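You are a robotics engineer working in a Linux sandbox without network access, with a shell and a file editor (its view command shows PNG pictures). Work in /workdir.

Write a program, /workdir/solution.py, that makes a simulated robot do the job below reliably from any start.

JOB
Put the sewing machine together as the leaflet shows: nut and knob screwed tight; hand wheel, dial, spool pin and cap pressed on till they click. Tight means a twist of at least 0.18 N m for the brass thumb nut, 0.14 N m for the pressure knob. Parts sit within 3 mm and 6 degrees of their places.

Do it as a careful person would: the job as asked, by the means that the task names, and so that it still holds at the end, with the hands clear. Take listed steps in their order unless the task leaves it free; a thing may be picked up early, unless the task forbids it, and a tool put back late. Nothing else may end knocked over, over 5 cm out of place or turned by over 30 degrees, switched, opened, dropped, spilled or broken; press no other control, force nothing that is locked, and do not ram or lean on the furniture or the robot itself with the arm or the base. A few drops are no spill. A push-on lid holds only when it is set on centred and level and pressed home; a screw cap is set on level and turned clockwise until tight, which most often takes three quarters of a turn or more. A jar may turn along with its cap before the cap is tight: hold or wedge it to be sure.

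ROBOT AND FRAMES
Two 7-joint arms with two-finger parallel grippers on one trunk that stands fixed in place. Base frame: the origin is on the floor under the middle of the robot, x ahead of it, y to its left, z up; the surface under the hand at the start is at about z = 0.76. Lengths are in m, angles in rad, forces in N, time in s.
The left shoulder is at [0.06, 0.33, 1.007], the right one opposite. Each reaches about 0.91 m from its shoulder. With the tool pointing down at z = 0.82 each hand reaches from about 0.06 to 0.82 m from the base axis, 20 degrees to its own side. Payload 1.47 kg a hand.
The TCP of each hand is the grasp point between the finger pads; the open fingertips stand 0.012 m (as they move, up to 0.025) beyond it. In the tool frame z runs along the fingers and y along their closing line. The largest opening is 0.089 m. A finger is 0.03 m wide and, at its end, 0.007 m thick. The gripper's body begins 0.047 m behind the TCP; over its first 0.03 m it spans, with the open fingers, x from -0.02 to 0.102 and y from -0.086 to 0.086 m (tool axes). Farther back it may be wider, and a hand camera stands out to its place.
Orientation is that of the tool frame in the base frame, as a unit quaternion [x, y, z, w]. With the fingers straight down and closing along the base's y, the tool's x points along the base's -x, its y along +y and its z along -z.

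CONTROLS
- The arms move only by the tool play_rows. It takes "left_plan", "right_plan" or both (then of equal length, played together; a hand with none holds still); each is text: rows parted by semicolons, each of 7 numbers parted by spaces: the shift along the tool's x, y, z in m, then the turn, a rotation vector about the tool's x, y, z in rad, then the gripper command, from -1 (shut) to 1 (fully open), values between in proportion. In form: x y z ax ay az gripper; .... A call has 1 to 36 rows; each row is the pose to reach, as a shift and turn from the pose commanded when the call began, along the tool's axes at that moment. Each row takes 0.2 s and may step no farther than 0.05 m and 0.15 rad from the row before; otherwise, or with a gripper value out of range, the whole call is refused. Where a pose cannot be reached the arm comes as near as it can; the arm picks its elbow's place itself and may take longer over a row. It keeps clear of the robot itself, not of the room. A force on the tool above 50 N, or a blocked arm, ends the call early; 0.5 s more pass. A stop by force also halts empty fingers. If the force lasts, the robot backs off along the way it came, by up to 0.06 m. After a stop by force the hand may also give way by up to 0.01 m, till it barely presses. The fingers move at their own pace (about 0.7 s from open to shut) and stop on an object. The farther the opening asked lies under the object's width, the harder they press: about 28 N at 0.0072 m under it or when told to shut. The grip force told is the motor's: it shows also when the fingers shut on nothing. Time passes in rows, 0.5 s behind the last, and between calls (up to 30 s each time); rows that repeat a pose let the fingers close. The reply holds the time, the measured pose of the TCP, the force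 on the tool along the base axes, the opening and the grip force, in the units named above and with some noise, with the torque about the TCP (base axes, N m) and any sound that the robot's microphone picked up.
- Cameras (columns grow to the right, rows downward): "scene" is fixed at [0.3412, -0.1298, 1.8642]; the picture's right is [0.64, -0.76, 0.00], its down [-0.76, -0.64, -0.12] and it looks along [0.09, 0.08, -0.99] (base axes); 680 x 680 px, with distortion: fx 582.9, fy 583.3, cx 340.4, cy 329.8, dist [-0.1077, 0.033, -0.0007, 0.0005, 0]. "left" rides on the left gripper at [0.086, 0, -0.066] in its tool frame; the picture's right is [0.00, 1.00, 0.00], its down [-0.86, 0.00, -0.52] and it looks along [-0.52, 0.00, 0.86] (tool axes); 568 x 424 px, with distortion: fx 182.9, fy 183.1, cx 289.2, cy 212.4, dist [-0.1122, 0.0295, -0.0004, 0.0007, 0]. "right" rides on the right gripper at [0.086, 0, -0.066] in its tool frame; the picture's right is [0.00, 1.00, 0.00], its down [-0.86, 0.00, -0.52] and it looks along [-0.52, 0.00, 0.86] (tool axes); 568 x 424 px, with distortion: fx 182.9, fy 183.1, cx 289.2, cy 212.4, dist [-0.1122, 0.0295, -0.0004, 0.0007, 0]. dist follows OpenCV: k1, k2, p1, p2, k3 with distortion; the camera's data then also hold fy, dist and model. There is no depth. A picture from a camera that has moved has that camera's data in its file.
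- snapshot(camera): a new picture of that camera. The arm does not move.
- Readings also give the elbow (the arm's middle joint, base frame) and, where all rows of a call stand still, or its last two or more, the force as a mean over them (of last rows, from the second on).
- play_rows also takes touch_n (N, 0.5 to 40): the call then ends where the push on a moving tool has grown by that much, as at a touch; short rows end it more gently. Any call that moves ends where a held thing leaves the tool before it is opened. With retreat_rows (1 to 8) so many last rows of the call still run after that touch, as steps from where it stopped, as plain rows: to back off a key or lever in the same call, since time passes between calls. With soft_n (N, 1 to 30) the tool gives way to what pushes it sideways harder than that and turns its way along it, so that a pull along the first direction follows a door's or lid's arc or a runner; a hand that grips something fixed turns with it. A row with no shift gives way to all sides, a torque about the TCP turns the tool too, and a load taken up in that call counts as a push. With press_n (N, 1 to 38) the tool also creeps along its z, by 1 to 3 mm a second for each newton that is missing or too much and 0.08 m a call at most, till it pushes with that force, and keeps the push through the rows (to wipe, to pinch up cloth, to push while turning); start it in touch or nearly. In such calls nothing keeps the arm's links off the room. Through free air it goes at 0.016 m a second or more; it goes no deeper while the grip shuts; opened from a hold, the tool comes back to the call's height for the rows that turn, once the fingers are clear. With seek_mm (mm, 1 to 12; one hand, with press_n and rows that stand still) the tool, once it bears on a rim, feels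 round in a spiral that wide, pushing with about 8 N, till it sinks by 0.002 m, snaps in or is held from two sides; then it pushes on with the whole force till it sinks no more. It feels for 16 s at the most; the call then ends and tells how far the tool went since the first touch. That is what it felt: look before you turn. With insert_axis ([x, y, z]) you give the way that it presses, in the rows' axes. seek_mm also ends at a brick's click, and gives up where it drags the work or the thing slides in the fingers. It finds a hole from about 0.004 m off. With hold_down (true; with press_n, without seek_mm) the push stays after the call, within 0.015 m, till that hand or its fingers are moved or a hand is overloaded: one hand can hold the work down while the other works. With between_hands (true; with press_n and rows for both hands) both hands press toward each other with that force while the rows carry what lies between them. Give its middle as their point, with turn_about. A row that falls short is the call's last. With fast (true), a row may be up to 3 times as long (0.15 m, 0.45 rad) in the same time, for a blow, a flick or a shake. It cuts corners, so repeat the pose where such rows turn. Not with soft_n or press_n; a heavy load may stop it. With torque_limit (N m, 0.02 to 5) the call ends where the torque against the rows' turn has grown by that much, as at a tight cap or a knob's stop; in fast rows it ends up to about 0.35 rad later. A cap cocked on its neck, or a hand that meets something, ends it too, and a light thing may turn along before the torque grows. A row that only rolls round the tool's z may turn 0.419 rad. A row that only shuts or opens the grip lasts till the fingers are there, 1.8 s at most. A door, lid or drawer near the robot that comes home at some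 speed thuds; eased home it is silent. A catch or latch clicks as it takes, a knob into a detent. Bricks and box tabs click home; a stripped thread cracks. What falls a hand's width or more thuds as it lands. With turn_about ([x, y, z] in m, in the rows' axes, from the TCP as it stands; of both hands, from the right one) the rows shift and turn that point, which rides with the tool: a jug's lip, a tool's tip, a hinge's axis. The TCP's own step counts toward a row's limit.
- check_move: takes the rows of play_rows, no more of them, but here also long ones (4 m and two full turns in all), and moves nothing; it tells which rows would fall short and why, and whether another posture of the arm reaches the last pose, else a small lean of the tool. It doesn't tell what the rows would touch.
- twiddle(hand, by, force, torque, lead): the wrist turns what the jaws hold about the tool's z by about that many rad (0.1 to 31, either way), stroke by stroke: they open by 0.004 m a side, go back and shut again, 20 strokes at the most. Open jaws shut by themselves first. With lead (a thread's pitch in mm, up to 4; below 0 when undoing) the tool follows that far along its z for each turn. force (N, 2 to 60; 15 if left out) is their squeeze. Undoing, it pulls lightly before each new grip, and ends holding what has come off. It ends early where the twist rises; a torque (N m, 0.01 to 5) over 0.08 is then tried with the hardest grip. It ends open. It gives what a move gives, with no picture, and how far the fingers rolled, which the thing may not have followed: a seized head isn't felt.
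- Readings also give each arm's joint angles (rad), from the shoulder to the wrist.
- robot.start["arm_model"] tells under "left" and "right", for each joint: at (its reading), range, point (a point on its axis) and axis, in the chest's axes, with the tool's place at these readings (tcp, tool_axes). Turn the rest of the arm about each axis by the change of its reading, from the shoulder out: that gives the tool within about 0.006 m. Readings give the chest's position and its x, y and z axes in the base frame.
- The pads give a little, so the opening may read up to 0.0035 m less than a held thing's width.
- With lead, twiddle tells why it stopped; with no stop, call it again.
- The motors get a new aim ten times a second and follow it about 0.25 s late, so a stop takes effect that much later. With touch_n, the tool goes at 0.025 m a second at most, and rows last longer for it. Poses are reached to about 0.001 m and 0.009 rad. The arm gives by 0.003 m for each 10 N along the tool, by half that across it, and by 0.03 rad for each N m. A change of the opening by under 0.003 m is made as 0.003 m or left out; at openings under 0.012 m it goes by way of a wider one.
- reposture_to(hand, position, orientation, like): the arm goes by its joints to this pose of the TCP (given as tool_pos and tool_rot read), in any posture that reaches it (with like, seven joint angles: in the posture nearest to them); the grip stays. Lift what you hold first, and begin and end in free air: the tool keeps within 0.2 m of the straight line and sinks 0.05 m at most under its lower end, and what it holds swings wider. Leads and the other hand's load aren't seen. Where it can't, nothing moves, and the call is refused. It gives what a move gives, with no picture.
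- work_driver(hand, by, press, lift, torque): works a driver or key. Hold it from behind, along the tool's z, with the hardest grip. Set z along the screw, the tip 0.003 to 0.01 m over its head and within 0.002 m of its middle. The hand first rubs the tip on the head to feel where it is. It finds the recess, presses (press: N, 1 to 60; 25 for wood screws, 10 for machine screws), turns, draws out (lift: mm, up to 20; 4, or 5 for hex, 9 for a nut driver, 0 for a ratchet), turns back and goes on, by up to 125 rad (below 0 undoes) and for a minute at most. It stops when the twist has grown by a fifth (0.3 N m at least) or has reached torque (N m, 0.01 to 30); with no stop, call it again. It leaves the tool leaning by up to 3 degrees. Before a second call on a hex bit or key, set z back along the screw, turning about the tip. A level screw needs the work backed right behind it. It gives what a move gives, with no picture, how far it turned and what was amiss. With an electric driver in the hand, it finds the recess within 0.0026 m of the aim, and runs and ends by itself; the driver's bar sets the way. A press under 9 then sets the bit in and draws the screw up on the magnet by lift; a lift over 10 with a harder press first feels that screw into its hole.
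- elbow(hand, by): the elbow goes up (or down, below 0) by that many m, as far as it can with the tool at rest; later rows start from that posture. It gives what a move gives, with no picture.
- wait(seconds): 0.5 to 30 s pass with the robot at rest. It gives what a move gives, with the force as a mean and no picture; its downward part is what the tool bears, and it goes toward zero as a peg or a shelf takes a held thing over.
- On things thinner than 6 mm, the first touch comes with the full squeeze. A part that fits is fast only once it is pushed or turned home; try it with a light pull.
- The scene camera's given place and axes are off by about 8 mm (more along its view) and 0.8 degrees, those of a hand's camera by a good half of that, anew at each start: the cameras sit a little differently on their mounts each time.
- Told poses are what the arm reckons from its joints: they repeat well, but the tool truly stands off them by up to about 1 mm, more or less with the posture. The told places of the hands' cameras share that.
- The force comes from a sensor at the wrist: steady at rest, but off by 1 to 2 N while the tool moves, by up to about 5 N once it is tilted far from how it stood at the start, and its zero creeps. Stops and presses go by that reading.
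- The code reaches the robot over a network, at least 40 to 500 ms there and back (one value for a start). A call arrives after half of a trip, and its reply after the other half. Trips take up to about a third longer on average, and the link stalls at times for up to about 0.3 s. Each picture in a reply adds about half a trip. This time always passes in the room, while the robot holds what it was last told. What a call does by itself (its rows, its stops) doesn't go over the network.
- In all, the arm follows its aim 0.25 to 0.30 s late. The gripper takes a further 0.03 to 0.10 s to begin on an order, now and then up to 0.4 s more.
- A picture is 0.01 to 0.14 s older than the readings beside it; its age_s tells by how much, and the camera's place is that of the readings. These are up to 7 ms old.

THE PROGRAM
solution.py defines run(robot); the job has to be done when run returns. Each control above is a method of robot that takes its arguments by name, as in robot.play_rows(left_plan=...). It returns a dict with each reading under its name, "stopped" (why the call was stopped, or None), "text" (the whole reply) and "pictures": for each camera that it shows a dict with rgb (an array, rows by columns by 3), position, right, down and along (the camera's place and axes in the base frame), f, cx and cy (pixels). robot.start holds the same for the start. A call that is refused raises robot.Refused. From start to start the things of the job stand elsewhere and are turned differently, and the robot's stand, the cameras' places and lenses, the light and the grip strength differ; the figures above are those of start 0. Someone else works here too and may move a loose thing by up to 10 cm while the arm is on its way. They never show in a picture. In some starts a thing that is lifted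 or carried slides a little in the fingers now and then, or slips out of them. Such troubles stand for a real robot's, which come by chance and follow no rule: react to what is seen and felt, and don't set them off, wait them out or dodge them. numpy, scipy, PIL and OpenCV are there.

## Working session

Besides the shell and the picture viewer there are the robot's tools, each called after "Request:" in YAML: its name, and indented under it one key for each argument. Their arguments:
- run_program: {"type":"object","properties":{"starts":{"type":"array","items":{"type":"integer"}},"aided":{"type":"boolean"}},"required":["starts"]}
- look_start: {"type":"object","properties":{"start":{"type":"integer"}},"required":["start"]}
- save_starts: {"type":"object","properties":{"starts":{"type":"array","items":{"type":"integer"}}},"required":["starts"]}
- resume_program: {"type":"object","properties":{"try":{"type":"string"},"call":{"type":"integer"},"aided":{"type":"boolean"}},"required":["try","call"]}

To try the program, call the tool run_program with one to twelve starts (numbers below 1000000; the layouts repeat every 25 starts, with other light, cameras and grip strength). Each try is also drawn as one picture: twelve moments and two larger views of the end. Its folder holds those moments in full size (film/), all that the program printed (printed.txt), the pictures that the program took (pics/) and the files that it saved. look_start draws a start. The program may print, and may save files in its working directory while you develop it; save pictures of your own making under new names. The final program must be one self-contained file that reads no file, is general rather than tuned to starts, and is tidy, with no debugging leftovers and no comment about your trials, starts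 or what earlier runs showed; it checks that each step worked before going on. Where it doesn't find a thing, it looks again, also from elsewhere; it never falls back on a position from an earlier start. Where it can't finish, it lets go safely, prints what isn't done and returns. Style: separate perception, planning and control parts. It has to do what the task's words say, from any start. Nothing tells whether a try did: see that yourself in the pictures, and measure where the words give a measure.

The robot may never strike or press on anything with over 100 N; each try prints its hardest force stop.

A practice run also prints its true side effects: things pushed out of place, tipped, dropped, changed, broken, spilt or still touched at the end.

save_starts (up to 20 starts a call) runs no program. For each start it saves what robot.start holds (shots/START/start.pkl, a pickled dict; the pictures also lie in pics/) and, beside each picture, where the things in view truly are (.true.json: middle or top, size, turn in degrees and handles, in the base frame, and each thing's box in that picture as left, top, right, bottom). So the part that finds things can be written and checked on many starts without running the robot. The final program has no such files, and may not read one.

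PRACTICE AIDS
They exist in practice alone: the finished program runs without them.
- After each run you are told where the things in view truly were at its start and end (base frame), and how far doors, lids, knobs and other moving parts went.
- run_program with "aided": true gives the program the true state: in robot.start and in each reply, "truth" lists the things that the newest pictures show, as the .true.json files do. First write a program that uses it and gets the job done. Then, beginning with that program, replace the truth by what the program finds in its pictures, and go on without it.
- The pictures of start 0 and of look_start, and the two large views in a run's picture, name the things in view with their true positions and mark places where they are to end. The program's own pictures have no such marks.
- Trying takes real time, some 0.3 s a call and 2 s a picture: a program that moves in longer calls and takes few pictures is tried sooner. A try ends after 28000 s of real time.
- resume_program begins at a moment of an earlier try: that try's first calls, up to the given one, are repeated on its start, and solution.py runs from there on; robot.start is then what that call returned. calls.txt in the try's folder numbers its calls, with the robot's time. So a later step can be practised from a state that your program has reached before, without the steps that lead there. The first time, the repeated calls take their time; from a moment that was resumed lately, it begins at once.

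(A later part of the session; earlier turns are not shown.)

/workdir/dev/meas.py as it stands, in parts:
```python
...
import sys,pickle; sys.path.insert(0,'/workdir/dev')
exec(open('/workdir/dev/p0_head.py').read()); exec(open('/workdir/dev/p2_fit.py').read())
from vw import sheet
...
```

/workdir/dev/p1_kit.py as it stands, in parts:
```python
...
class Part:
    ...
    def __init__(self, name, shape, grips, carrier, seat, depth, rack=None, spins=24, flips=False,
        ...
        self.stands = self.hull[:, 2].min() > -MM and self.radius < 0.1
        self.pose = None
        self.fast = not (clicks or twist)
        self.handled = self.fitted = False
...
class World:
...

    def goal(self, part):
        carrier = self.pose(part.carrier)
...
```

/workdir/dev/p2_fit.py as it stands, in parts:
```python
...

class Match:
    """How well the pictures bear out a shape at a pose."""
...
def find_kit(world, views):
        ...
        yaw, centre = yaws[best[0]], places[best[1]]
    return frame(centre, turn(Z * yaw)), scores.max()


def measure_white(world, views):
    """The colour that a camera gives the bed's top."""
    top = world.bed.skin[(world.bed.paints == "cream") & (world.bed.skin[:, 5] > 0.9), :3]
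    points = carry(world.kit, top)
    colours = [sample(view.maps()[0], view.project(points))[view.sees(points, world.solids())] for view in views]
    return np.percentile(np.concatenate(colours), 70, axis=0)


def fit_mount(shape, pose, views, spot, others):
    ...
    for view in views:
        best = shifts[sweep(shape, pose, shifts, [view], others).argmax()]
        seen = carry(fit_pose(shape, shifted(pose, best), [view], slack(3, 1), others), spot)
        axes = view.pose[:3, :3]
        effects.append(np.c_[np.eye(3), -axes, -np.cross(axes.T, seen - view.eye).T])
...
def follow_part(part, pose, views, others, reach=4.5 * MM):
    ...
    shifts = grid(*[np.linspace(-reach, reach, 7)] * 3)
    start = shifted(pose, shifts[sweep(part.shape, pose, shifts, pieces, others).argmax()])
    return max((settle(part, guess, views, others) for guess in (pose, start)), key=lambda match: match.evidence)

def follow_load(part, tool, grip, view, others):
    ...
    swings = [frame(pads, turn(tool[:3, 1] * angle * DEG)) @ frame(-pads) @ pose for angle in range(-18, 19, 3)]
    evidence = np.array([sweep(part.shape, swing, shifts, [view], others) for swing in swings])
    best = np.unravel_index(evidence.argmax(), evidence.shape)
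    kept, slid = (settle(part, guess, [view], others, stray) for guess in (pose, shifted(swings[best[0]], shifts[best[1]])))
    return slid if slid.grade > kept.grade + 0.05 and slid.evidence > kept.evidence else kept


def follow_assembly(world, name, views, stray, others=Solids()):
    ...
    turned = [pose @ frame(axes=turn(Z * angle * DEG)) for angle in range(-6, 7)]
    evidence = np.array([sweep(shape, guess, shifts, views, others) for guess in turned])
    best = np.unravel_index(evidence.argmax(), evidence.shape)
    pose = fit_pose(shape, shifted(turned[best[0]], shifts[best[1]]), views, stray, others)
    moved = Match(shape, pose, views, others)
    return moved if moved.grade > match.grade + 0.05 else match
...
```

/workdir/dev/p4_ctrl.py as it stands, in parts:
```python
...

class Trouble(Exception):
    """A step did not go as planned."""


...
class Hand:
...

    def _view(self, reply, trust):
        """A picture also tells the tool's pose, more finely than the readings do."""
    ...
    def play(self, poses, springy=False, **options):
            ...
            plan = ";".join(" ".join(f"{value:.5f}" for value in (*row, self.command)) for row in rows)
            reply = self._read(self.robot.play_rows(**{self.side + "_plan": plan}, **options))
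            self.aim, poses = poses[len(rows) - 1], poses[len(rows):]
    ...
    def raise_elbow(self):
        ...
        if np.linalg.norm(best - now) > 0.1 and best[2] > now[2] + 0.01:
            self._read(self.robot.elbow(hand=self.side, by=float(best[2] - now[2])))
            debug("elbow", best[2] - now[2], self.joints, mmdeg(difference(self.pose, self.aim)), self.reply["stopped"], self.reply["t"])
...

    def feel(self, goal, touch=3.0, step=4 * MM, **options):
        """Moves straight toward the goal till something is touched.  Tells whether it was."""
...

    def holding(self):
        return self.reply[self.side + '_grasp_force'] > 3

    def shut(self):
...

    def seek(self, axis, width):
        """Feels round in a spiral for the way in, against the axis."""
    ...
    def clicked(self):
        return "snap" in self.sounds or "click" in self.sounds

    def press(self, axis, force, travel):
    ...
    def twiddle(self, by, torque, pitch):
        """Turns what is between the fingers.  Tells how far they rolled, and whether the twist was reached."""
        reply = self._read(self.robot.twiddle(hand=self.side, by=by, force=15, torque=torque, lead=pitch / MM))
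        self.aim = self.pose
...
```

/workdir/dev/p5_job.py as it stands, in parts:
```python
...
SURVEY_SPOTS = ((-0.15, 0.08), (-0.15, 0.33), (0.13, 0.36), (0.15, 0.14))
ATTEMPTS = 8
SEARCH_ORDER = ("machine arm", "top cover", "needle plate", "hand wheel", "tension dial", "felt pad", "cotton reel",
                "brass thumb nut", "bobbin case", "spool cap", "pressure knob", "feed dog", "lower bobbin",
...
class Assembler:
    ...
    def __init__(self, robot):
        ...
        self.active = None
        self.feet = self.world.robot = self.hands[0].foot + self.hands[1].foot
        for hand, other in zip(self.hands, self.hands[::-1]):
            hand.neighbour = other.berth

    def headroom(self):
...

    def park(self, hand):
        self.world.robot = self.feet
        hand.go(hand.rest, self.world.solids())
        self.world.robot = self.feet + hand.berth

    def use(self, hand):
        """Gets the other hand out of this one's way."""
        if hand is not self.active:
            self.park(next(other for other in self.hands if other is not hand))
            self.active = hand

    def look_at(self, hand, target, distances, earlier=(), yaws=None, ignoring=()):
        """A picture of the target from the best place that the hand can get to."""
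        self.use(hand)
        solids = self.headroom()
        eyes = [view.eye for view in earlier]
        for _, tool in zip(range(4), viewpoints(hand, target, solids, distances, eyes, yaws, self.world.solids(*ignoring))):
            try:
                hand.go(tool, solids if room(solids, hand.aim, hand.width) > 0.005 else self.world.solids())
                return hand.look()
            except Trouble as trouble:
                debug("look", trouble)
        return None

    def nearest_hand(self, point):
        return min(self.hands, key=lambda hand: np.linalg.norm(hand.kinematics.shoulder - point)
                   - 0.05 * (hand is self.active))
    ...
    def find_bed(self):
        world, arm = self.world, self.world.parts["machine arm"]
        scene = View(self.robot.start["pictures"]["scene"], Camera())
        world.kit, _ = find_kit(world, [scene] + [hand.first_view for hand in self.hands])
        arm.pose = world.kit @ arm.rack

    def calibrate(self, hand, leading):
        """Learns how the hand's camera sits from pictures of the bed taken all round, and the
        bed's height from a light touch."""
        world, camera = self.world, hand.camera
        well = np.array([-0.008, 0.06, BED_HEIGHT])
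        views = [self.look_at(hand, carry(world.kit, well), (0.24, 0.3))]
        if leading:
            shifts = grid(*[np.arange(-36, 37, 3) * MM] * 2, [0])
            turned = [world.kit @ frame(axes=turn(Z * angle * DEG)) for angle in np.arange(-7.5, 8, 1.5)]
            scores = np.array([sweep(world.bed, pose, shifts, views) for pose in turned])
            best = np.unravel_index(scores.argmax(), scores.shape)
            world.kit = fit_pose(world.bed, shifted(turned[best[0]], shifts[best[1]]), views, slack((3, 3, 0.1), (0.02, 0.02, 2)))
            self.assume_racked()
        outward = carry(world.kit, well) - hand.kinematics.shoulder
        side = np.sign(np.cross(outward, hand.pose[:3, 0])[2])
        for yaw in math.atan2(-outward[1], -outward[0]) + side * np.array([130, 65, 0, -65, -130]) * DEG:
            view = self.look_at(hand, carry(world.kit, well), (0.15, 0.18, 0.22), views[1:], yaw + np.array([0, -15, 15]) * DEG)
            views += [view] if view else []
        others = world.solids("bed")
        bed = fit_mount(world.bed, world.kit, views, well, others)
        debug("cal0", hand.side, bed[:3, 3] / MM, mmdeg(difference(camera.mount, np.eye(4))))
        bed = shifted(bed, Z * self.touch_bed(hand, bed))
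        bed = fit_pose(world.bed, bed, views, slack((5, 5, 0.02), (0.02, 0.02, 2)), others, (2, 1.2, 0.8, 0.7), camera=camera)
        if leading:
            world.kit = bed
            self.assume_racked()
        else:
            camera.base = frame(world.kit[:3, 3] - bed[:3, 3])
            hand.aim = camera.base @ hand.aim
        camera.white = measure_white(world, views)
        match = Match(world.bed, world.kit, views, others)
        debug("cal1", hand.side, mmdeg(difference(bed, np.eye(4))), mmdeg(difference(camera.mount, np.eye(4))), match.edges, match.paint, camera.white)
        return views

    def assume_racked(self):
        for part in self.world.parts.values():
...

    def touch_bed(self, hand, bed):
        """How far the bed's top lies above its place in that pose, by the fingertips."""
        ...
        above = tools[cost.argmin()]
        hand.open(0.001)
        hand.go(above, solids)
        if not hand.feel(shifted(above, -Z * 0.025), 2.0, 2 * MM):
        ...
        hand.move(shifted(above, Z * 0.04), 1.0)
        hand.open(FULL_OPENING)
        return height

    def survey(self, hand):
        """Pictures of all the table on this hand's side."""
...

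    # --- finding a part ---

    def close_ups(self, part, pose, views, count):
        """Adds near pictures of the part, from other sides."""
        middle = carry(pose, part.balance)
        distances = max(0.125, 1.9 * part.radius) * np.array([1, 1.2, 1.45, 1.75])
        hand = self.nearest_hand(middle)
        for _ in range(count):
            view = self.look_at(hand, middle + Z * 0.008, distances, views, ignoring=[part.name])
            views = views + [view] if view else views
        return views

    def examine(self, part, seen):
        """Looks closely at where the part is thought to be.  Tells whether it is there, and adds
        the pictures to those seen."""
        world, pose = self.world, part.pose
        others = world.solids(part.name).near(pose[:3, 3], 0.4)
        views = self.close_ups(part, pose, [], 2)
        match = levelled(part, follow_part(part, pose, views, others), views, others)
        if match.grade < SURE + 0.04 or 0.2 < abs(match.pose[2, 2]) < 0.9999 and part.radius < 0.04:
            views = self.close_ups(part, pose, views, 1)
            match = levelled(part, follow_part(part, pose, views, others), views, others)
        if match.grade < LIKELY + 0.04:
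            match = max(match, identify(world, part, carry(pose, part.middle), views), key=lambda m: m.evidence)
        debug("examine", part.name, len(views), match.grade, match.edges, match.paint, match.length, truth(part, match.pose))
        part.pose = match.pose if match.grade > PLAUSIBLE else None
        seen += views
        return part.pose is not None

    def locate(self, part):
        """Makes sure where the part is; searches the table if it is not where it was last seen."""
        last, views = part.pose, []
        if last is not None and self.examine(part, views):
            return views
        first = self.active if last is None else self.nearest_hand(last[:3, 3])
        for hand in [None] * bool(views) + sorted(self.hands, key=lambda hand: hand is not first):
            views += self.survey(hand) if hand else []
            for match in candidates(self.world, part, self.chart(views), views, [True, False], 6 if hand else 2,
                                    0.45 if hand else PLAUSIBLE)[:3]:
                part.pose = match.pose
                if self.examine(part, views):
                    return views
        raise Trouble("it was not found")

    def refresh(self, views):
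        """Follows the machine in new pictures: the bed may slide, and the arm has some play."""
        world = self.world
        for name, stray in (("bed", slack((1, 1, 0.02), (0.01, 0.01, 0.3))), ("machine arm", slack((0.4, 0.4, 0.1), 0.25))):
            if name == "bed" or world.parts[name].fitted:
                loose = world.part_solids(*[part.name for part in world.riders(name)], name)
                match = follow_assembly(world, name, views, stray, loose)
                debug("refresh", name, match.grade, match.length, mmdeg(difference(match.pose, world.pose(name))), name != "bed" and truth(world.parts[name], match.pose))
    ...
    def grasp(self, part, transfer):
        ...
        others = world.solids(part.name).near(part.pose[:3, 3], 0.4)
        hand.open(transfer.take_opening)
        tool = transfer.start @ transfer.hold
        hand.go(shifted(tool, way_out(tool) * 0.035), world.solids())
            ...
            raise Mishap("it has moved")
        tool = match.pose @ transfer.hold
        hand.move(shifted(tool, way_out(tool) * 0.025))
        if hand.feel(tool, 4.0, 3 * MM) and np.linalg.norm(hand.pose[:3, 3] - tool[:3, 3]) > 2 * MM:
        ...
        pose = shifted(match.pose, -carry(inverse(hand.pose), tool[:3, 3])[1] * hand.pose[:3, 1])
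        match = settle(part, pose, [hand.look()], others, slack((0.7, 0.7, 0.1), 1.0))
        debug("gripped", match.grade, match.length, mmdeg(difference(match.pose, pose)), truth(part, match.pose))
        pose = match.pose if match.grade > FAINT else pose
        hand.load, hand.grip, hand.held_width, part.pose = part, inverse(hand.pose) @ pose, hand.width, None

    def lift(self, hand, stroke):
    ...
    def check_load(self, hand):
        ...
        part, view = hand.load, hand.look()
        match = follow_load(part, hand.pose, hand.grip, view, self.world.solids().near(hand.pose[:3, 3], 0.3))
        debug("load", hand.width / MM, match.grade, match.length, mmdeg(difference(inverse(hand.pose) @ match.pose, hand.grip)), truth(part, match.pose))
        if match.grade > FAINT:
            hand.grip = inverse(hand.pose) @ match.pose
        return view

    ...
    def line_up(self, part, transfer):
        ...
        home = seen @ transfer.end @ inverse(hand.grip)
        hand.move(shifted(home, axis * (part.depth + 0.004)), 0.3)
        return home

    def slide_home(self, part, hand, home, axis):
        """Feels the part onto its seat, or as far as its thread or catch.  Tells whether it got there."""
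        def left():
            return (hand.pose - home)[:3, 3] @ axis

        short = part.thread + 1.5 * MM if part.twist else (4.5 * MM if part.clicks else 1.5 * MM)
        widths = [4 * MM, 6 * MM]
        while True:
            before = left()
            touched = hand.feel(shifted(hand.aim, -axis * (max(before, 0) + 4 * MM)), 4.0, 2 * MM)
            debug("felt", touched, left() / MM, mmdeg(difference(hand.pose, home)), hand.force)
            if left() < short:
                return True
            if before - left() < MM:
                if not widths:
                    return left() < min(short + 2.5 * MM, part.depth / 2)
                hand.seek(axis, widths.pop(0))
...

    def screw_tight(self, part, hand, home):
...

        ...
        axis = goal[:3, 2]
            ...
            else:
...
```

```bash
cd /workdir/dev; cat > /tmp/e2.py <<'EOF'
exec(open('/tmp/ed.py').read())
sub('p4_ctrl.py',
'''    def _view(self, reply, trust):''','''    def _order(self, control, **arguments):
        try:
            return self._read(control(**arguments))
        except self.robot.Refused as refusal:
            raise Trouble(f"the robot refused a move: {refusal}") from refusal

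    def _view(self, reply, trust):''',
'''self._read(self.robot.play_rows(**{self.side + "_plan": plan}, **options))''','''self._order(self.robot.play_rows, **{self.side + "_plan": plan}, **options)''',
'''self._read(self.robot.elbow(hand=self.side, by=float(best[2] - now[2])))''','''self._order(self.robot.elbow, hand=self.side, by=float(best[2] - now[2]))''',
'''self._read(self.robot.twiddle(hand=self.side, by=by, force=15, torque=torque, lead=pitch / MM))''','''self._order(self.robot.twiddle, hand=self.side, by=by, force=15, torque=torque, lead=pitch / MM)''',
'''    def holding(self):
        return self.reply[self.side + '_grasp_force'] > 3
''','''    def spread(self, width, solids):
        """Sets the opening, after rising till the fingers have room to move."""
        for rise in np.arange(0, 0.12, 0.01):
            pose = shifted(self.aim, Z * rise)
            if all(room(solids, pose, opening) > 0.008 for opening in np.linspace(self.width, width, 3)):
                break
        if rise:
            self.move(pose, 1.0)
        self.open(width)

    def holding(self):
        return self.reply[self.side + "_grasp_force"] > 3
''',
'''        return "snap" in self.sounds or "click" in self.sounds
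''','''        """Whether a catch was heard to take, and not to let go since."""
        return max(self.sounds.rfind("snap"), self.sounds.rfind("click")) > self.sounds.rfind("pop")
''',
'''    def feel(self, goal''','''    def trim(self, goal):
        """Makes a short move, and then up for what the tool has missed of it."""
        self.move(goal, 0.3)
        miss = (goal - self.pose)[:3, 3]
        if np.linalg.norm(miss) > 0.5 * MM:
            self.play([shifted(self.aim, miss)] * 2)

    def feel(self, goal''')

sub('p5_job.py',
'''ATTEMPTS = 8
''','''ATTEMPTS = 12
PECKS = [radius * MM * heading(angle * DEG) for radius, first in ((1.6, 0), (2.9, 30)) for angle in range(first, 360, 60)]
''',
'''        self.feet = self.world.robot = self.hands[0].foot + self.hands[1].foot
        for hand, other in zip(self.hands, self.hands[::-1]):
            hand.neighbour = other.berth
''','''        for hand, other in zip(self.hands, self.hands[::-1]):
            hand.neighbour = other.berth + other.foot
''',
'''    def park(self, hand):
        self.world.robot = self.feet
        hand.go(hand.rest, self.world.solids())
        self.world.robot = self.feet + hand.berth

''','',
'''            self.park(next(other for other in self.hands if other is not hand))
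''','''            other = next(other for other in self.hands if other is not hand)
            other.go(other.rest, self.world.solids())
''',
'''        hand.open(0.001)
''','''        hand.spread(0.001, solids)
''',
'''        hand.open(FULL_OPENING)
''','''        hand.spread(FULL_OPENING, solids)
''',
'''        hand.open(transfer.take_opening)
''','''        hand.spread(transfer.take_opening, world.solids())
''',
'''        pose = match.pose if match.grade > FAINT else pose
        hand.load, hand.grip, hand.held_width, part.pose = part, inverse(hand.pose) @ pose, hand.width, None
''','''        hand.grip = inverse(hand.pose) @ revised(part, pose, match, [view], others)
        hand.load, hand.held_width, part.pose = part, hand.width, None
''',
'''        match = settle(part, pose, [hand.look()], others, slack((0.7, 0.7, 0.1), 1.0))
''','''        view = hand.look()
        match = settle(part, pose, [view], others, slack((0.7, 0.7, 0.1), 1.0))
''',
'''        tool = match.pose @ transfer.hold
''','''        tool, part.handled = match.pose @ transfer.hold, True
''',
'''        match = follow_load(part, hand.pose, hand.grip, view, self.world.solids().near(hand.pose[:3, 3], 0.3))
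''','''        others = self.world.solids().near(hand.pose[:3, 3], 0.3)
        match = follow_load(part, hand.pose, hand.grip, view, others)
''',
'''        if match.grade > FAINT:
            hand.grip = inverse(hand.pose) @ match.pose
''','''        hand.grip = inverse(hand.pose) @ revised(part, hand.pose @ hand.grip, match, [view], others)
        debug("   now", truth(part, hand.pose @ hand.grip))
''',
'''        hand.move(shifted(home, axis * (part.depth + 0.004)), 0.3)
        return home''','''        hand.trim(shifted(home, axis * (part.depth + 0.004)))
        return home''',
'''        for name, stray in (("bed", slack((1, 1, 0.02), (0.01, 0.01, 0.3))), ("machine arm", slack((0.4, 0.4, 0.1), 0.25))):
''','''        for name, stray in (("bed", slack((1, 1, 0.02), (0.01, 0.01, 0.3))), ("machine arm", slack((0.4, 0.4, 0.1), 0.25)),
                            ("top cover", slack((0.2, 0.2, 0.02), (0.01, 0.01, 0.15)))):
''',
'''                loose = world.part_solids(*[part.name for part in world.riders(name)], name)
''','''                loose = world.part_solids(*[part.name for part in world.riders(name)], name).near(world.pose(name)[:3, 3], 0.5)
''',
"part.pose = upright(part, part.pose)","part.pose = squared(part, part.pose)")

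swap('p5_job.py','    def calibrate(self','    def assume_racked','''    def calibrate(self, hand, leading):
        """Learns how the hand's camera sits from pictures of the bed taken all round, and the
        bed's height from a light touch.  The leading hand's frame becomes the common one."""
        world, camera = self.world, hand.camera
        well = np.array([-0.008, 0.06, BED_HEIGHT])
        views = self.look_at(hand, carry(world.kit, well), (0.24, 0.3))
        if leading:
            world.rack_up(align_bed(world, views))
        outward = carry(world.kit, well) - hand.kinematics.shoulder
        side = np.sign(np.cross(outward, hand.pose[:3, 0])[2])
        for yaw in math.atan2(-outward[1], -outward[0]) + side * np.array([130, 65, 0, -65, -130]) * DEG:
            views += self.look_at(hand, carry(world.kit, well), (0.15, 0.18, 0.22), views[1:], yaw + np.array([0, -15, 15]) * DEG)
        if len(views) < 4:
            raise Trouble("the bed can't be seen from enough sides")
        others = world.solids("bed")
        bed = fit_mount(world.bed, world.kit, views, well, others)
        debug("cal0", hand.side, bed[:3, 3] / MM, mmdeg(difference(camera.mount, np.eye(4))), Match(world.bed, bed, views, others).edges)
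        if Match(world.bed, bed, views, others).edges < PLAUSIBLE:
            camera.mount = np.eye(4)
            raise Trouble("the bed was not made out")
        bed = frame(bed[:3, 3] + Z * self.touch_bed(hand, bed), turn_between(bed[:3, 2], Z) @ bed[:3, :3])
        views += self.survey(hand)
        bed = fit_pose(world.bed, bed, views, slack((5, 5, 0.02), (0.01, 0.01, 2)), others, (3, 2, 1.2, 0.8, 0.7), camera=camera)
        if leading:
            world.rack_up(bed)
        else:
            camera.base = frame(world.kit[:3, 3] - bed[:3, 3])
            hand.aim = camera.base @ hand.aim
        camera.white = measure_white(world, views)
        match = Match(world.bed, world.kit, views, others)
        debug("cal1", hand.side, mmdeg(difference(bed, np.eye(4))), mmdeg(difference(camera.mount, np.eye(4))), match.edges, match.paint, camera.white)
        return views

''')
swap('p5_job.py','    def assume_racked','    def touch_bed','')
swap('p5_job.py','    def look_at(','    def nearest_hand','''    def look_at(self, hand, target, distances, earlier=(), yaws=None, ignoring=()):
        """A picture of the target from the best place that the hand can get to, in a list that
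        is empty if there is no such place."""
        self.use(hand)
        solids = self.headroom()
        eyes = [view.eye for view in earlier]
        for _, tool in zip(range(4), viewpoints(hand, target, solids, distances, eyes, yaws, self.world.solids(*ignoring))):
            try:
                hand.go(tool, solids if room(solids, hand.aim, hand.width) > 0.005 else self.world.solids())
                return [hand.look()]
            except Trouble as trouble:
                debug("look", trouble)
        return []

''')
swap('p5_job.py','    def survey(','    # --- finding a part','''    def survey(self, hand, earlier=()):
        """Pictures of all the table on this hand's side, from elsewhere than the earlier ones."""
        side, views = np.sign(hand.kinematics.shoulder[1]), []
        for x, y in SURVEY_SPOTS:
            spot = carry(self.world.kit, np.array([x, y * side, 0.02]))
            near = [view for view in earlier if np.linalg.norm(view.eye - spot) < 0.32]
            views += self.look_at(hand, spot, (0.22, 0.26, 0.3), near, ignoring=self.world.parts)
        return views

    def take_stock(self, views):
        """Finds every part in the pictures, the easily told ones first."""
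        world, search = self.world, Search(self.world, views)
        for part in world.parts.values():
            if part.rack is not None:
                others = world.solids(part.name)
                match = follow_part(part, part.pose, best_views(views, carry(part.pose, part.middle), others, 4), others)
                debug("rack", part.name, match.grade, match.length, mmdeg(difference(match.pose, part.pose)))
                part.pose = tidy_pose(part, match.pose) if match.grade > PLAUSIBLE else None
        for count, fallen, least in ((6, 0, LIKELY), (10, 4, 0.52)):
            for part in (world.parts[name] for name in SEARCH_ORDER):
                if part.pose is None:
                    matches = search.matches(part, count, fallen)
                    part.pose = matches[0].pose if matches and matches[0].grade > least else None
                    debug("stock", part.name, fallen, np.array([m.grade for m in matches]), part.pose is not None and truth(part, part.pose))

''')
swap('p5_job.py','    def close_ups(','    def refresh(','''    def close_ups(self, part, pose, views, count):
        """Adds near pictures of the part, from other sides."""
        middle = carry(pose, part.balance)
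        distances = max(0.125, 1.9 * part.radius) * np.array([1, 1.2, 1.45, 1.75])
        hand = self.nearest_hand(middle)
        for _ in range(count):
            views = views + self.look_at(hand, middle + Z * 0.008, distances, views, ignoring=[part.name])
        return views

    def examine(self, part, seen):
        """Looks closely at where the part is thought to be.  Tells whether it is there, and adds
        the pictures to those seen."""
        world, pose = self.world, part.pose
        others = world.solids(part.name).near(pose[:3, 3], 0.4)
        views = self.close_ups(part, pose, [], 2)
        match = levelled(part, follow_part(part, pose, views, others), views, others)
        if match.grade < SURE + 0.04 or 0.2 < abs(match.pose[2, 2]) < 0.9999 and part.small:
            views = self.close_ups(part, pose, views, 1)
            match = levelled(part, follow_part(part, pose, views, others), views, others)
        for upright in (True, False):
            if match.grade < LIKELY + 0.04:
                match = max(match, identify(world, part, carry(pose, part.middle), views, upright), key=lambda m: m.evidence)
        match = right_way_up(part, match, views, others)
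        debug("examine", part.name, len(views), match.grade, match.edges, match.paint, match.length, truth(part, match.pose))
        part.pose = match.pose if match.grade > PLAUSIBLE else None
        seen += views
        return part.pose is not None

    def locate(self, part):
        """Makes sure where the part is; searches the table if it is not where it was last seen."""
        last, views = part.pose, []
        if last is not None and self.examine(part, views):
            return views
        first = self.active if last is None else self.nearest_hand(last[:3, 3])
        for hand in [None] * bool(views) + 2 * sorted(self.hands, key=lambda hand: hand is not first):
            views += self.survey(hand, views) if hand else []
            matches = Search(self.world, views).matches(part, *((12, 5) if hand else (3, 2)))
            debug("search", hand and hand.side, np.array([m.grade for m in matches]))
            for match in matches[:3]:
                if match.grade > (FAINT if hand else 0.52):
                    part.pose = match.pose
                    if self.examine(part, views):
                        return views
        raise Trouble("it was not found")

''')
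swap('p5_job.py','    def slide_home(','    def screw_tight','''    def slide_home(self, part, hand, home, axis):
        """Feels the part onto its seat, or as far as its thread or catch.  Where it meets an
        edge, a small part that goes over a post is tapped down all round; else, or if that fails,
        the hand feels for the way in a spiral.  Tells whether the part got there."""
        short = part.thread + 1.5 * MM if part.twist else (4.5 * MM if part.clicks else 1.5 * MM)
        left = hand.advance(home, axis, short)
        if part.on_post and left > max(short, part.depth - 3 * MM):
            left = hand.peck(home, axis, short, left)
        for width in (4 * MM, 6 * MM):
            if left > short and not (part.on_post and part.clicks):
                hand.seek(axis, width)
                debug("seek", mmdeg(difference(hand.pose, home)), hand.force, hand.reply["stopped"])
                left = hand.advance(home, axis, short)
        beside = np.linalg.norm(np.cross((hand.pose - home)[:3, 3], axis))
        return left < max(short, min(short + 2.5 * MM, part.depth / 2)) and beside < 5.5 * MM

''')
swap('p5_job.py','    def seat(self','    def plan(self','''    def seat(self, part, transfer, in_place):
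        """Brings the held part home, makes it fast and lets go.  A part that won't go in or
        won't click is drawn back and lined up anew."""
        hand, goal = transfer.hand, self.world.goal(part)
        axis = goal[:3, 2]
        for _ in range(3):
            if in_place:
                home = shifted(hand.pose, -axis * carry(inverse(goal), (hand.pose @ hand.grip)[:3, 3])[2])
            else:
                home = self.line_up(part, transfer)
            hand.sounds, in_place = "", False
            if self.slide_home(part, hand, home, axis):
                debug("seated", (lambda m: (m.grade, m.length, mmdeg(difference(m.pose, transfer.end)), truth(part, m.pose)))(settle(part, hand.pose @ hand.grip, [hand.look()], self.world.solids(), slack(1, 4))))
                if not part.clicks or hand.press(axis, 30, max(hand.ahead(home, axis), 0) + 9 * MM):
                    break
            if hand.feel(shifted(hand.aim, axis * (part.depth + 0.012 - hand.ahead(home, axis))), 15.0):
                break
        else:
            raise Trouble("it would not go in")
        if part.twist:
            part.fast = self.screw_tight(part, hand, home)
        self.let_go(hand, transfer.leave_opening)
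        if part.clicks:
            part.fast = hand.clicked()
            part.pose = goal if part.fast else part.pose

''')
swap('p5_job.py','    def plan(self','    def recover(','''    def plan(self, part, shunned, in_place):
        """shunned: the hands and tool poses with which the work on this part came to nothing."""
        nearest = self.nearest_hand(part.pose[:3, 3])
        hands = [(hand, 1.0 * (hand is not self.active) + 0.5 * (hand is not nearest)
                  + 2.0 * sum(failed is hand for failed, _ in shunned)) for hand in self.hands]
        tools = [tool for _, tool in shunned]
        transfer, final = plan_move(self.world, part, hands, tools, in_place)
        if transfer is None and angle_between(part.pose[:3, 2], Z) < 25 * DEG:
            part.pose = squared(part, part.pose)
            transfer, final = plan_move(self.world, part, hands, tools, in_place)
        if transfer is None:
            raise Trouble("there is no way to hold it")
        return transfer, final

    def install(self, part):
        """Works on a part till it is seen to be fitted."""
        shunned, in_place, trouble = [], False, None
        for _ in range(ATTEMPTS):
            transfer = None
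            try:
                if trouble:
                    self.recover()
                trouble = None
                if self.is_fitted(part):
                    part.fitted = True
                    part.pose = self.world.goal(part) if part.clicks or part.twist else part.pose
                    return
                beside, before = self.world.seat_offset(part)
                in_place = not (in_place or part.fast) and beside < 3 * MM and before < part.depth + MM
                transfer, final = self.plan(part, shunned, in_place)
                debug("plan", transfer.hand.side, final, in_place, transfer.cost, transfer.hold[:3, 3] / MM, turn_vector(transfer.hold[:3, :3] @ DOWN) / DEG)
                self.grasp(part, transfer)
                if not (in_place and final):
                    self.lift(transfer.hand, transfer.lift)
                if final:
                    self.seat(part, transfer, in_place)
                else:
                    self.put_down(transfer.hand, transfer.end, transfer.leave_opening)
            except Trouble as caught:
                debug("TROUBLE", part.name, caught)
                trouble = caught
                if transfer and not isinstance(trouble, Mishap):
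                    shunned.append((transfer.hand, (transfer.end if transfer.hand.load else transfer.start) @ transfer.hold))
        raise Trouble(f"{part.name}: {trouble or 'it does not stay in its place'}")

''')
swap('p5_job.py','    def prepare(self):',None,'''    def prepare(self):
        self.find_bed()
        views = []
        for hand in self.hands[::-1]:
            try:
                views += self.calibrate(hand, not views)
            except Trouble as trouble:
                debug("TROUBLE", trouble)
                self.recover()
                views += self.calibrate(hand, not views)
        self.take_stock(views)

    def inspect(self):
        """Looks the finished machine over, and takes up any part that seems amiss."""
        world, arm = self.world, self.world.parts["machine arm"]
        views = self.close_ups(arm, arm.pose, [], 3)
        self.refresh(views)
        for part in world.parts.values():
            match = follow_part(part, part.pose, views, world.solids(part.name), 2 * MM)
            debug("inspect", part.name, match.grade, match.length)
            if match.length > 100 and match.grade < FAINT:
                part.fitted = False
                self.install(part)

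    def withdraw(self):
        """Leaves both hands empty and clear of the work."""
        for _ in range(3):
            try:
                if self.active:
                    if self.active.load or self.active.holding():
                        self.recover()
                    self.active.go(self.active.rest, self.world.solids())
                return
            except Trouble:
                self.active.play(line_between(self.active.aim, shifted(self.active.aim, Z * 0.05)), touch_n=10)
''')
sub('p5_job.py','''        world, arm = self.world, self.world.parts["machine arm"]
        scene = View(self.robot.start["pictures"]["scene"], Camera())
        world.kit, _ = find_kit(world, [scene] + [hand.first_view for hand in self.hands])
        arm.pose = world.kit @ arm.rack
''','''        scene = View(self.robot.start["pictures"]["scene"], Camera())
        self.world.rack_up(find_kit(self.world, [scene] + [hand.first_view for hand in self.hands]))
''')
s=open('/workdir/dev/p5_job.py').read()
i=s.index('PECKS = ['); j=s.index('\n',i)+1; pecks=s[i:j]; open('/workdir/dev/p5_job.py','w').write(s[:i]+s[j:])
sub('p4_ctrl.py','''class Trouble(Exception):''',pecks+'''

class Trouble(Exception):''',
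'''    def seek(self''','''    def ahead(self, home, axis):
        """How far the tool still has to go against the axis to be home."""
        return (self.pose - home)[:3, 3] @ axis

    def advance(self, home, axis, short):
        """Feels toward home till it is that near or gets no farther.  Returns the way left."""
        while True:
            before = self.ahead(home, axis)
            touched = self.feel(shifted(self.aim, -axis * (max(before, 0) + 4 * MM)), 4.0, 2 * MM)
            left = self.ahead(home, axis)
            debug("felt", touched, left / MM, mmdeg(difference(self.pose, home)), self.force)
            if left < short or before - left < MM:
                return left

    def peck(self, home, axis, short, stuck):
        """Tries again a little beside the line on which the tool got stuck that far from home,
        all round, till it gets deeper.  Returns the way left."""
        for offset in PECKS:
            self.play([shifted(self.aim, axis * (stuck + 3 * MM - self.ahead(home, axis)))] * 2)
            self.trim(shifted(home, axis * (stuck + 3 * MM) + offset))
            self.feel(shifted(self.aim, -axis * 8 * MM), 4.0, 1.5 * MM)
            debug("peck", offset / MM, mmdeg(difference(self.pose, home)), self.force)
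            if self.ahead(home, axis) < stuck - MM and self.advance(home, axis, short) < stuck - 2.5 * MM:
                break
        return self.ahead(home, axis)

    def seek(self''')
sub('p1_kit.py','''    def goal(self, part):''','''    def rack_up(self, kit):
        """Notes where the kit lies, and takes it that what is packed on racks is still there."""
        self.kit = kit
        for part in self.parts.values():
            part.pose = None if part.rack is None else kit @ part.rack

    def goal(self, part):''',
'''        self.pose = None
        self.fast''','''        self.on_post = self.round and self.stands and carrier not in ("bed", "bobbin case")
        self.pose = None
        self.fast''')
sub('p2_fit.py','''    return frame(centre, turn(Z * yaw)), scores.max()
''','''    return frame(centre, turn(Z * yaw))


def align_bed(world, views):
    """The bed's pose, sought round the kit's rough place."""
    shifts = grid(*[np.arange(-36, 37, 3) * MM] * 2, [0])
    turned = [world.kit @ frame(axes=turn(Z * angle * DEG)) for angle in np.arange(-7.5, 8, 1.5)]
    start = best_guess(world.bed, turned, shifts, views)
    return fit_pose(world.bed, start, views, slack((3, 3, 0.1), (0.02, 0.02, 2)))
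''',
'''class Match:''','''def best_guess(shape, poses, shifts, views, others=Solids()):
    """That of the poses, with that of the shifts, for which there is the most evidence."""
    evidence = np.array([sweep(shape, pose, shifts, views, others) for pose in poses])
    pose, shift = np.unravel_index(evidence.argmax(), evidence.shape)
    return shifted(poses[pose], shifts[shift])


class Match:''',
'''    evidence = np.array([sweep(part.shape, swing, shifts, [view], others) for swing in swings])
    best = np.unravel_index(evidence.argmax(), evidence.shape)
    kept, slid = (settle(part, guess, [view], others, stray) for guess in (pose, shifted(swings[best[0]], shifts[best[1]])))
''','''    kept, slid = (settle(part, guess, [view], others, stray)
                  for guess in (pose, best_guess(part.shape, swings, shifts, [view], others)))
''',
'''    evidence = np.array([sweep(shape, guess, shifts, views, others) for guess in turned])
    best = np.unravel_index(evidence.argmax(), evidence.shape)
    pose = fit_pose(shape, shifted(turned[best[0]], shifts[best[1]]), views, stray, others)
''','''    pose = fit_pose(shape, best_guess(shape, turned, shifts, views, others), views, stray, others)
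''',
'''        best = shifts[sweep(shape, pose, shifts, [view], others).argmax()]
        seen = carry(fit_pose(shape, shifted(pose, best), [view], slack(3, 1), others), spot)
''','''        start = best_guess(shape, [pose], shifts, [view], others)
        seen = carry(fit_pose(shape, start, [view], slack(3, 1), others), spot)
''',
'''    start = shifted(pose, shifts[sweep(part.shape, pose, shifts, pieces, others).argmax()])
''','''    start = best_guess(part.shape, [pose], shifts, pieces, others)
''')
sub('q_dev.py','''            if part.name==cfg.get('until'): break
''','''            if part.name==cfg.get('until'): break
        else: a.inspect(); debug('ALL DONE')
''',
'''    finally:
''','''    try: a.withdraw()
    finally:
''',
"new.pose,new.fitted,new.fast=old.pose,old.fitted,old.fast;","new.pose,new.fitted,new.fast,new.handled=old.pose,old.fitted,old.fast,getattr(old,'handled',False);")
EOF
python /tmp/e2.py && ./build.sh q_dev.py
cat > /tmp/t33.py <<'EOF'
exec(open('/workdir/dev/lib.py').read())
def debug(*a): print(round(time.process_time()),*[np.round(x, 2) if isinstance(x, (float, np.ndarray)) else x for x in a], flush=True)
NAME={'cotton reel':'pink cotton reel','lower bobbin':'pink bobbin','winder bobbin':'pink bobbin'}
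def truth(part,pose):
    c=carry(pose,part.middle); T=[t for v in V for t in v.truth if t['name']==NAME.get(part.name,part.name)]; t=min(T,key=lambda t:np.linalg.norm(t['centre']-c)); return f'err {np.round((c-t["centre"])*1e3)} tilt {t["tilt"]} {angle_between(pose[:3,2],Z)/DEG:.0f}'
for run in sys.argv[1:]:
    print(run)
    if run in RUNS:
        w,vs,d=load_run(run); a=Assembler(type('R',(),dict(start=d['start']))); a.world=w; V=[v for v in vs if v.tag in('cal','survey')]
    else:
        a,V=load_try(run); st=sorted(glob.glob(f'/workdir/runs/{run}/state_*.pkl'),key=lambda f:int(f.split('_')[-1][:-4]))[0]
        a,n=load_try(run,st.split('/')[-1]); V=[v for k,v in V.items() if 0<k<=n]; a.world.rack_up(a.world.kit)
    a.take_stock(V)
EOF
export OMP_NUM_THREADS=1; (python /tmp/t33.py 019_start69 019_start29 008_start14 010_start43 > /tmp/o1 2>&1 &  python /tmp/t33.py 019_start51 019_start50 019_start64 010_start44 010_start45 > /tmp/o2 2>&1; wait); cat /tmp/o1 /tmp/o2 | grep -v "rack.* 0\.[6-9]" | grep -v "\] err \[[ -]*[01]\. [ -]*[01]\. [ -]*[012]\.\] tilt [01] 0" | cut -c1-150
```

```text
2481 ../solution.py
Still running in the background as job /tmp/bash_jobs.1000/d195322513f7 (pid 5318).
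```

```bash
cat /tmp/bash_jobs.1000/d195322513f7/stdout /tmp/bash_jobs.1000/d195322513f7/stderr
```

```text
2481 ../solution.py
019_start69
12 stock spool cap 0 [0.54 0.52 0.3  0.16 0.16 0.15] False
14 stock pressure knob 0 [0.56 0.31 0.16 0.16 0.16 0.16] False
20 stock feed dog 0 [0.63] err [ 1. -0.  0.] tilt 24 25
41 stock spool cap 4 [0.43 0.33 0.3  0.3  0.16 0.16 0.16 0.16 0.16 0.15] False
47 stock pressure knob 4 [0.64 0.31 0.21 0.16 0.16 0.16 0.16 0.16 0.16 0.16] err [ 2. -1. -0.] tilt 90 90
019_start29
61 stock lower bobbin 0 [0.43 0.4  0.31 0.31 0.14] False
63 stock winder bobbin 0 [0.43 0.4  0.31 0.31 0.14] False
69 stock lower bobbin 4 [0.77 0.4  0.33 0.33 0.31 0.31 0.19 0.16 0.14] err [1. 0. 0.] tilt 38 40
76 stock winder bobbin 4 [0.77 0.33 0.33 0.31 0.31 0.19 0.16 0.16 0.14] err [-0.  1.  1.] tilt 41 40
008_start14
81 rack needle plate 0.12 1982.94 [ 5.62  4.73  4.44  3.62 -1.94 -0.39]
82 rack top cover 0.28 2381.42 [-4.08 -5.36  5.22 -0.6  -0.79  0.34]
89 stock top cover 0 [0.83] err [-1. -1. -0.] tilt 5 5
93 stock needle plate 0 [0.79] err [ 0. -2. -1.] tilt 7 7
95 stock cotton reel 0 [0.27 0.16 0.16 0.16 0.16 0.14] False
96 stock brass thumb nut 0 [0.7] err [-0. -2. -1.] tilt 0 0
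96 stock bobbin case 0 [0.7] err [ 1. -2. -1.] tilt 1 0
97 stock spool cap 0 [0.76] err [-1. -2. -2.] tilt 29 27
97 stock pressure knob 0 [0.63] err [-1. -2. -1.] tilt 0 0
106 stock feed dog 0 [0.37 0.32 0.28 0.27 0.27 0.16] False
108 stock lower bobbin 0 [0.32 0.24 0.16 0.16 0.16 0.16] False
110 stock winder bobbin 0 [0.32 0.24 0.16 0.16 0.16 0.16] False
116 stock cotton reel 4 [0.67 0.17 0.16 0.16 0.16 0.16 0.16 0.16 0.14] err [-1. -2. -1.] tilt 90 90
176 stock feed dog 4 [0.48 0.38 0.37 0.31 0.28 0.27 0.27 0.26 0.16 0.16] False
198 stock winder bobbin 4 [0.7  0.32 0.31 0.29 0.16 0.16 0.16 0.16 0.16 0.16] err [-2. -1. -2.] tilt 38 38
010_start43
205 rack top cover 0.15 2353.81 [-5.94 -4.35  5.61 -0.38 -0.83 -0.91]
230 stock top cover 0 [0.7] err [231.  86.  14.] tilt 18 7
233 stock bobbin case 0 [0.3  0.3  0.29 0.16 0.16 0.16] False
244 stock feed dog 0 [0.62 0.35 0.32 0.25 0.16] False
247 stock winder bobbin 0 [0.43 0.3  0.23 0.16 0.16 0.16] False
261 stock bobbin case 4 [0.7  0.3  0.3  0.2  0.16 0.16 0.16 0.16 0.16 0.16] err [ 1. -0. -1.] tilt 39 39
298 stock feed dog 4 [0.62 0.35 0.32 0.27 0.26 0.16 0.16 0.16] err [1. 0. 0.] tilt 24 24
313 stock winder bobbin 4 [0.6  0.45 0.43 0.34 0.32 0.23 0.16 0.16 0.16 0.16] err [ 1.  0. -1.] tilt 90 90
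019_start51
14 stock needle plate 0 [0.68] err [-2.  2.  2.] tilt 6 5
16 stock cotton reel 0 [0.6  0.17 0.16 0.16 0.1 ] False
18 stock brass thumb nut 0 [0.58 0.37 0.29 0.28 0.28] False
19 stock spool cap 0 [0.73] err [-1.  2. -0.] tilt 0 0
21 stock pressure knob 0 [0.54 0.33 0.33 0.27 0.16 0.16] False
32 stock feed dog 0 [0.56 0.36 0.34 0.28 0.27] False
35 stock winder bobbin 0 [0.4  0.33 0.31 0.3  0.29 0.16] False
53 stock cotton reel 4 [0.6  0.23 0.21 0.16 0.16 0.16 0.16 0.13 0.12 0.1 ] err [-3.  2. -0.] tilt 0 0
86 stock pressure knob 4 [0.54 0.37 0.33 0.32 0.21 0.16 0.16 0.16 0.16 0.16] err [-0.  1. -4.] tilt 23 0
177 stock feed dog 4 [0.56 0.39 0.31 0.26 0.26 0.16 0.16 0.16] err [ 1.  2. -1.] tilt 0 0
193 stock winder bobbin 4 [0.55 0.45 0.4  0.33 0.32 0.26 0.16 0.16 0.16 0.16] err [-1.  1. -1.] tilt 90 90
019_start50
199 rack top cover 0.16 2196.09 [-0.78  4.67  7.93 -2.98  0.05  1.44]
229 stock top cover 0 [0.4  0.16 0.16 0.16 0.16 0.16] False
231 stock bobbin case 0 [0.34 0.16 0.16 0.16 0.16 0.16] False
243 stock feed dog 0 [0.54 0.37 0.28 0.16 0.16 0.16] False
329 stock top cover 4 [0.82 0.54 0.4  0.33 0.3  0.16 0.16 0.16 0.16] err [-0.  1.  2.] tilt 19 18
346 stock bobbin case 4 [0.61 0.38 0.37 0.16 0.16 0.16 0.16 0.16 0.16 0.16] err [1. 0. 1.] tilt 23 24
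444 stock feed dog 4 [0.55 0.37 0.28 0.16 0.16 0.16 0.16 0.16 0.16] err [0. 1. 1.] tilt 22 27
019_start64
450 rack top cover 0.32 2013.53 [-0.74 -2.08 -6.13  0.26  3.4  -0.18]
450 rack needle bar 0.45 156.02 [-0.82 -0.99  3.   -3.5   5.7   0.11]
457 stock top cover 0 [0.9] err [ 0. -0.  1.] tilt 5 5
462 stock needle plate 0 [0.77] err [-0. -0.  1.] tilt 7 6
464 stock cotton reel 0 [0.29 0.19 0.17 0.16 0.16] False
467 stock spool cap 0 [0.61 0.6  0.4  0.28 0.27 0.16] False
476 stock feed dog 0 [0.39 0.29 0.16 0.16] False
480 stock winder bobbin 0 [0.4  0.27 0.27 0.16 0.16] False
483 stock needle bar 0 [0.32 0.3  0.29 0.28 0.26 0.24] False
488 stock cotton reel 4 [0.77 0.17 0.16 0.16 0.16 0.16 0.15 0.14 0.13] err [-1. -1.  0.] tilt 90 90
494 stock spool cap 4 [0.83 0.41 0.4  0.29 0.28 0.27 0.26 0.16 0.16 0.16] err [ 0. -1.  0.] tilt 29 29
558 stock feed dog 4 [0.56 0.48 0.42 0.32 0.3  0.29 0.16 0.16 0.16 0.16] err [ 1. -0.  0.] tilt 90 90
565 stock winder bobbin 4 [0.76 0.37 0.31 0.31 0.27 0.25 0.16 0.16 0.16] err [-0. -0.  0.] tilt 38 37
576 stock needle bar 4 [0.43 0.35 0.32 0.3  0.29 0.28 0.28 0.26 0.26 0.16 0.16 0.16 0.15] False
010_start44
585 stock cotton reel 0 [0.65] err [-3.  1.  0.] tilt 0 0
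585 stock brass thumb nut 0 [0.71] err [-2.  1. -0.] tilt 0 0
586 stock bobbin case 0 [0.63] err [-2.  1. -0.] tilt 0 0
588 stock spool cap 0 [0.52 0.51 0.34 0.2  0.16 0.16] False
590 stock pressure knob 0 [0.5  0.27 0.16 0.16 0.16 0.16] False
599 stock feed dog 0 [0.35 0.34 0.3  0.16 0.16] False
599 stock lower bobbin 0 [0.77] err [-2.  1. -1.] tilt 0 0
610 stock spool cap 4 [0.79 0.34 0.3  0.3  0.25 0.2  0.16 0.16 0.16 0.16] err [-1.  1. -0.] tilt 39 38
616 stock pressure knob 4 [0.67 0.27 0.16 0.16 0.16 0.16 0.16 0.16 0.16 0.16] err [-2.  1. -1.] tilt 90 90
641 stock feed dog 4 [0.65 0.32 0.3  0.28 0.16 0.16 0.16 0.16 0.16] err [-2.  2. -0.] tilt 24 23
010_start45
652 stock cotton reel 0 [0.34 0.24 0.14 0.13 0.13 0.11] False
652 stock brass thumb nut 0 [0.73] err [-1.  1. -1.] tilt 16 14
665 stock feed dog 0 [0.62 0.37 0.36 0.3  0.23 0.16] False
674 stock cotton reel 4 [0.71 0.17 0.16 0.16 0.15 0.15 0.14 0.13 0.13 0.11] err [-1.  2.  1.] tilt 90 90
```

```bash
cd /workdir; cat > /tmp/t34.py <<'EOF'
exec(open('/workdir/dev/lib.py').read())
run,name='019_start69','spool cap'
a,V=load_try(run); st=sorted(glob.glob(f'/workdir/runs/{run}/state_*.pkl'),key=lambda f:int(f.split('_')[-1][:-4]))[0]
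b,n=load_try(run,st.split('/')[-1]); w=b.world
vs=[v for k,v in V.items() if 0<k<=n]
T=[t for v in vs for t in v.truth if t['name']==name][0]; c=np.array(T['centre']); print(T, carry(inverse(w.kit),c))
part=w.parts[name]; print(part.pose); part.pose=None
s=Search(w,vs)
for sp,sc in s.spots(part,10):
    m=identify(w,part,sp,vs,True); print(np.round((sp-c)*1e3),round(sc,2),round(m.grade,2),round(m.edges,2),round(m.paint,2))
for sp in (c,s.spots(part,10)[0][0],s.spots(part,10)[1][0]):
    m=identify(w,part,sp,vs,False); print(m.grade,m.edges,m.paint,m.length,carry(m.pose,part.middle)-c,m.pose[:3,2])
    others = w.solids(part.name).near(sp, 0.3); views = best_views(vs, sp, others, 4)
    floors = w.floor(sp + grid(*[np.linspace(-1, 1, 7) * 0.8 * part.radius] * 2, [0])); print(np.unique(floors))
    m=recognise(part,sp,floors,views,others,False); print(m.grade,m.edges,m.paint,m.length,carry(m.pose,part.middle)-c,m.pose[:3,2],w.allows(part,m.pose))
sheet([overlay(v,[(part.shape,m.pose)],c,0.04,300) for v in best_views(vs,c,w.solids(name),4)],4,'/tmp/a.png')
EOF
OMP_NUM_THREADS=1 python /tmp/t34.py; grep -a "stock spool cap" runs/019_start69/printed.txt
```

```text
{'name': 'spool cap', 'centre': [0.379, -0.181, 0.772], 'size': [0.024, 0.024, 0.012], 'yaw': -174.0, 'tilt': 39, 'foot_top_z': [0.759, 0.785]} [-0.18 -0.08  0.  ]
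None
[237. 206.   7.] 0.63 0.16 0.0 0.0
[ 229. -267.   -2.] 0.62 0.3 0.18 0.89
[228. 429.  -2.] 0.61 0.16 0.0 0.0
[ 250. -118.    7.] 0.58 0.15 0.22 0.02
[-1.  0. -2.] 0.54 0.16 0.0 0.0
[-4. 90. -2.] 0.54 0.27 0.15 0.91
[233. -49.   7.] 0.54 0.16 0.0 0.0
[ 346. -361.   -2.] 0.53 0.16 0.0 0.0
[ -6. 345.  -2.] 0.52 0.26 0.15 0.98
[-4. 78. -2.] 0.52 0.26 0.14 0.9
0.7816904057266791 0.7076484463555514 0.9811861326212723 487.2292781647751 [ 0.  0. -0.] [-0.64  0.    0.77]
[0.76 0.77]
0.7816904057266791 0.7076484463555514 0.9811861326212723 487.2292781647751 [ 0.  0. -0.] [-0.64  0.    0.77] True
0.1625000003621875 9.99999999e-10 9.99999999e-10 1e-09 [0.24 0.21 0.01] [0. 0. 1.]
[0.77 0.81 0.81]
0.4462210094210747 0.34193160066478384 0.9044022190512374 241.1672942228708 [0.23 0.2  0.03] [-0.05  0.27 -0.96] False
0.4334522135935879 0.40831226568696694 0.5229219767012189 217.16956955634237 [ 0.24 -0.27  0.  ] [ 0.98 -0.01 -0.19]
[0.76 0.77]
0.4334522135935879 0.40831226568696694 0.5229219767012189 217.16956955634237 [ 0.24 -0.27  0.  ] [ 0.98 -0.01 -0.19] True
[58 t135 c25] stock spool cap [True] [] False
[58 t135 c53] stock spool cap [True, False] [] False
```

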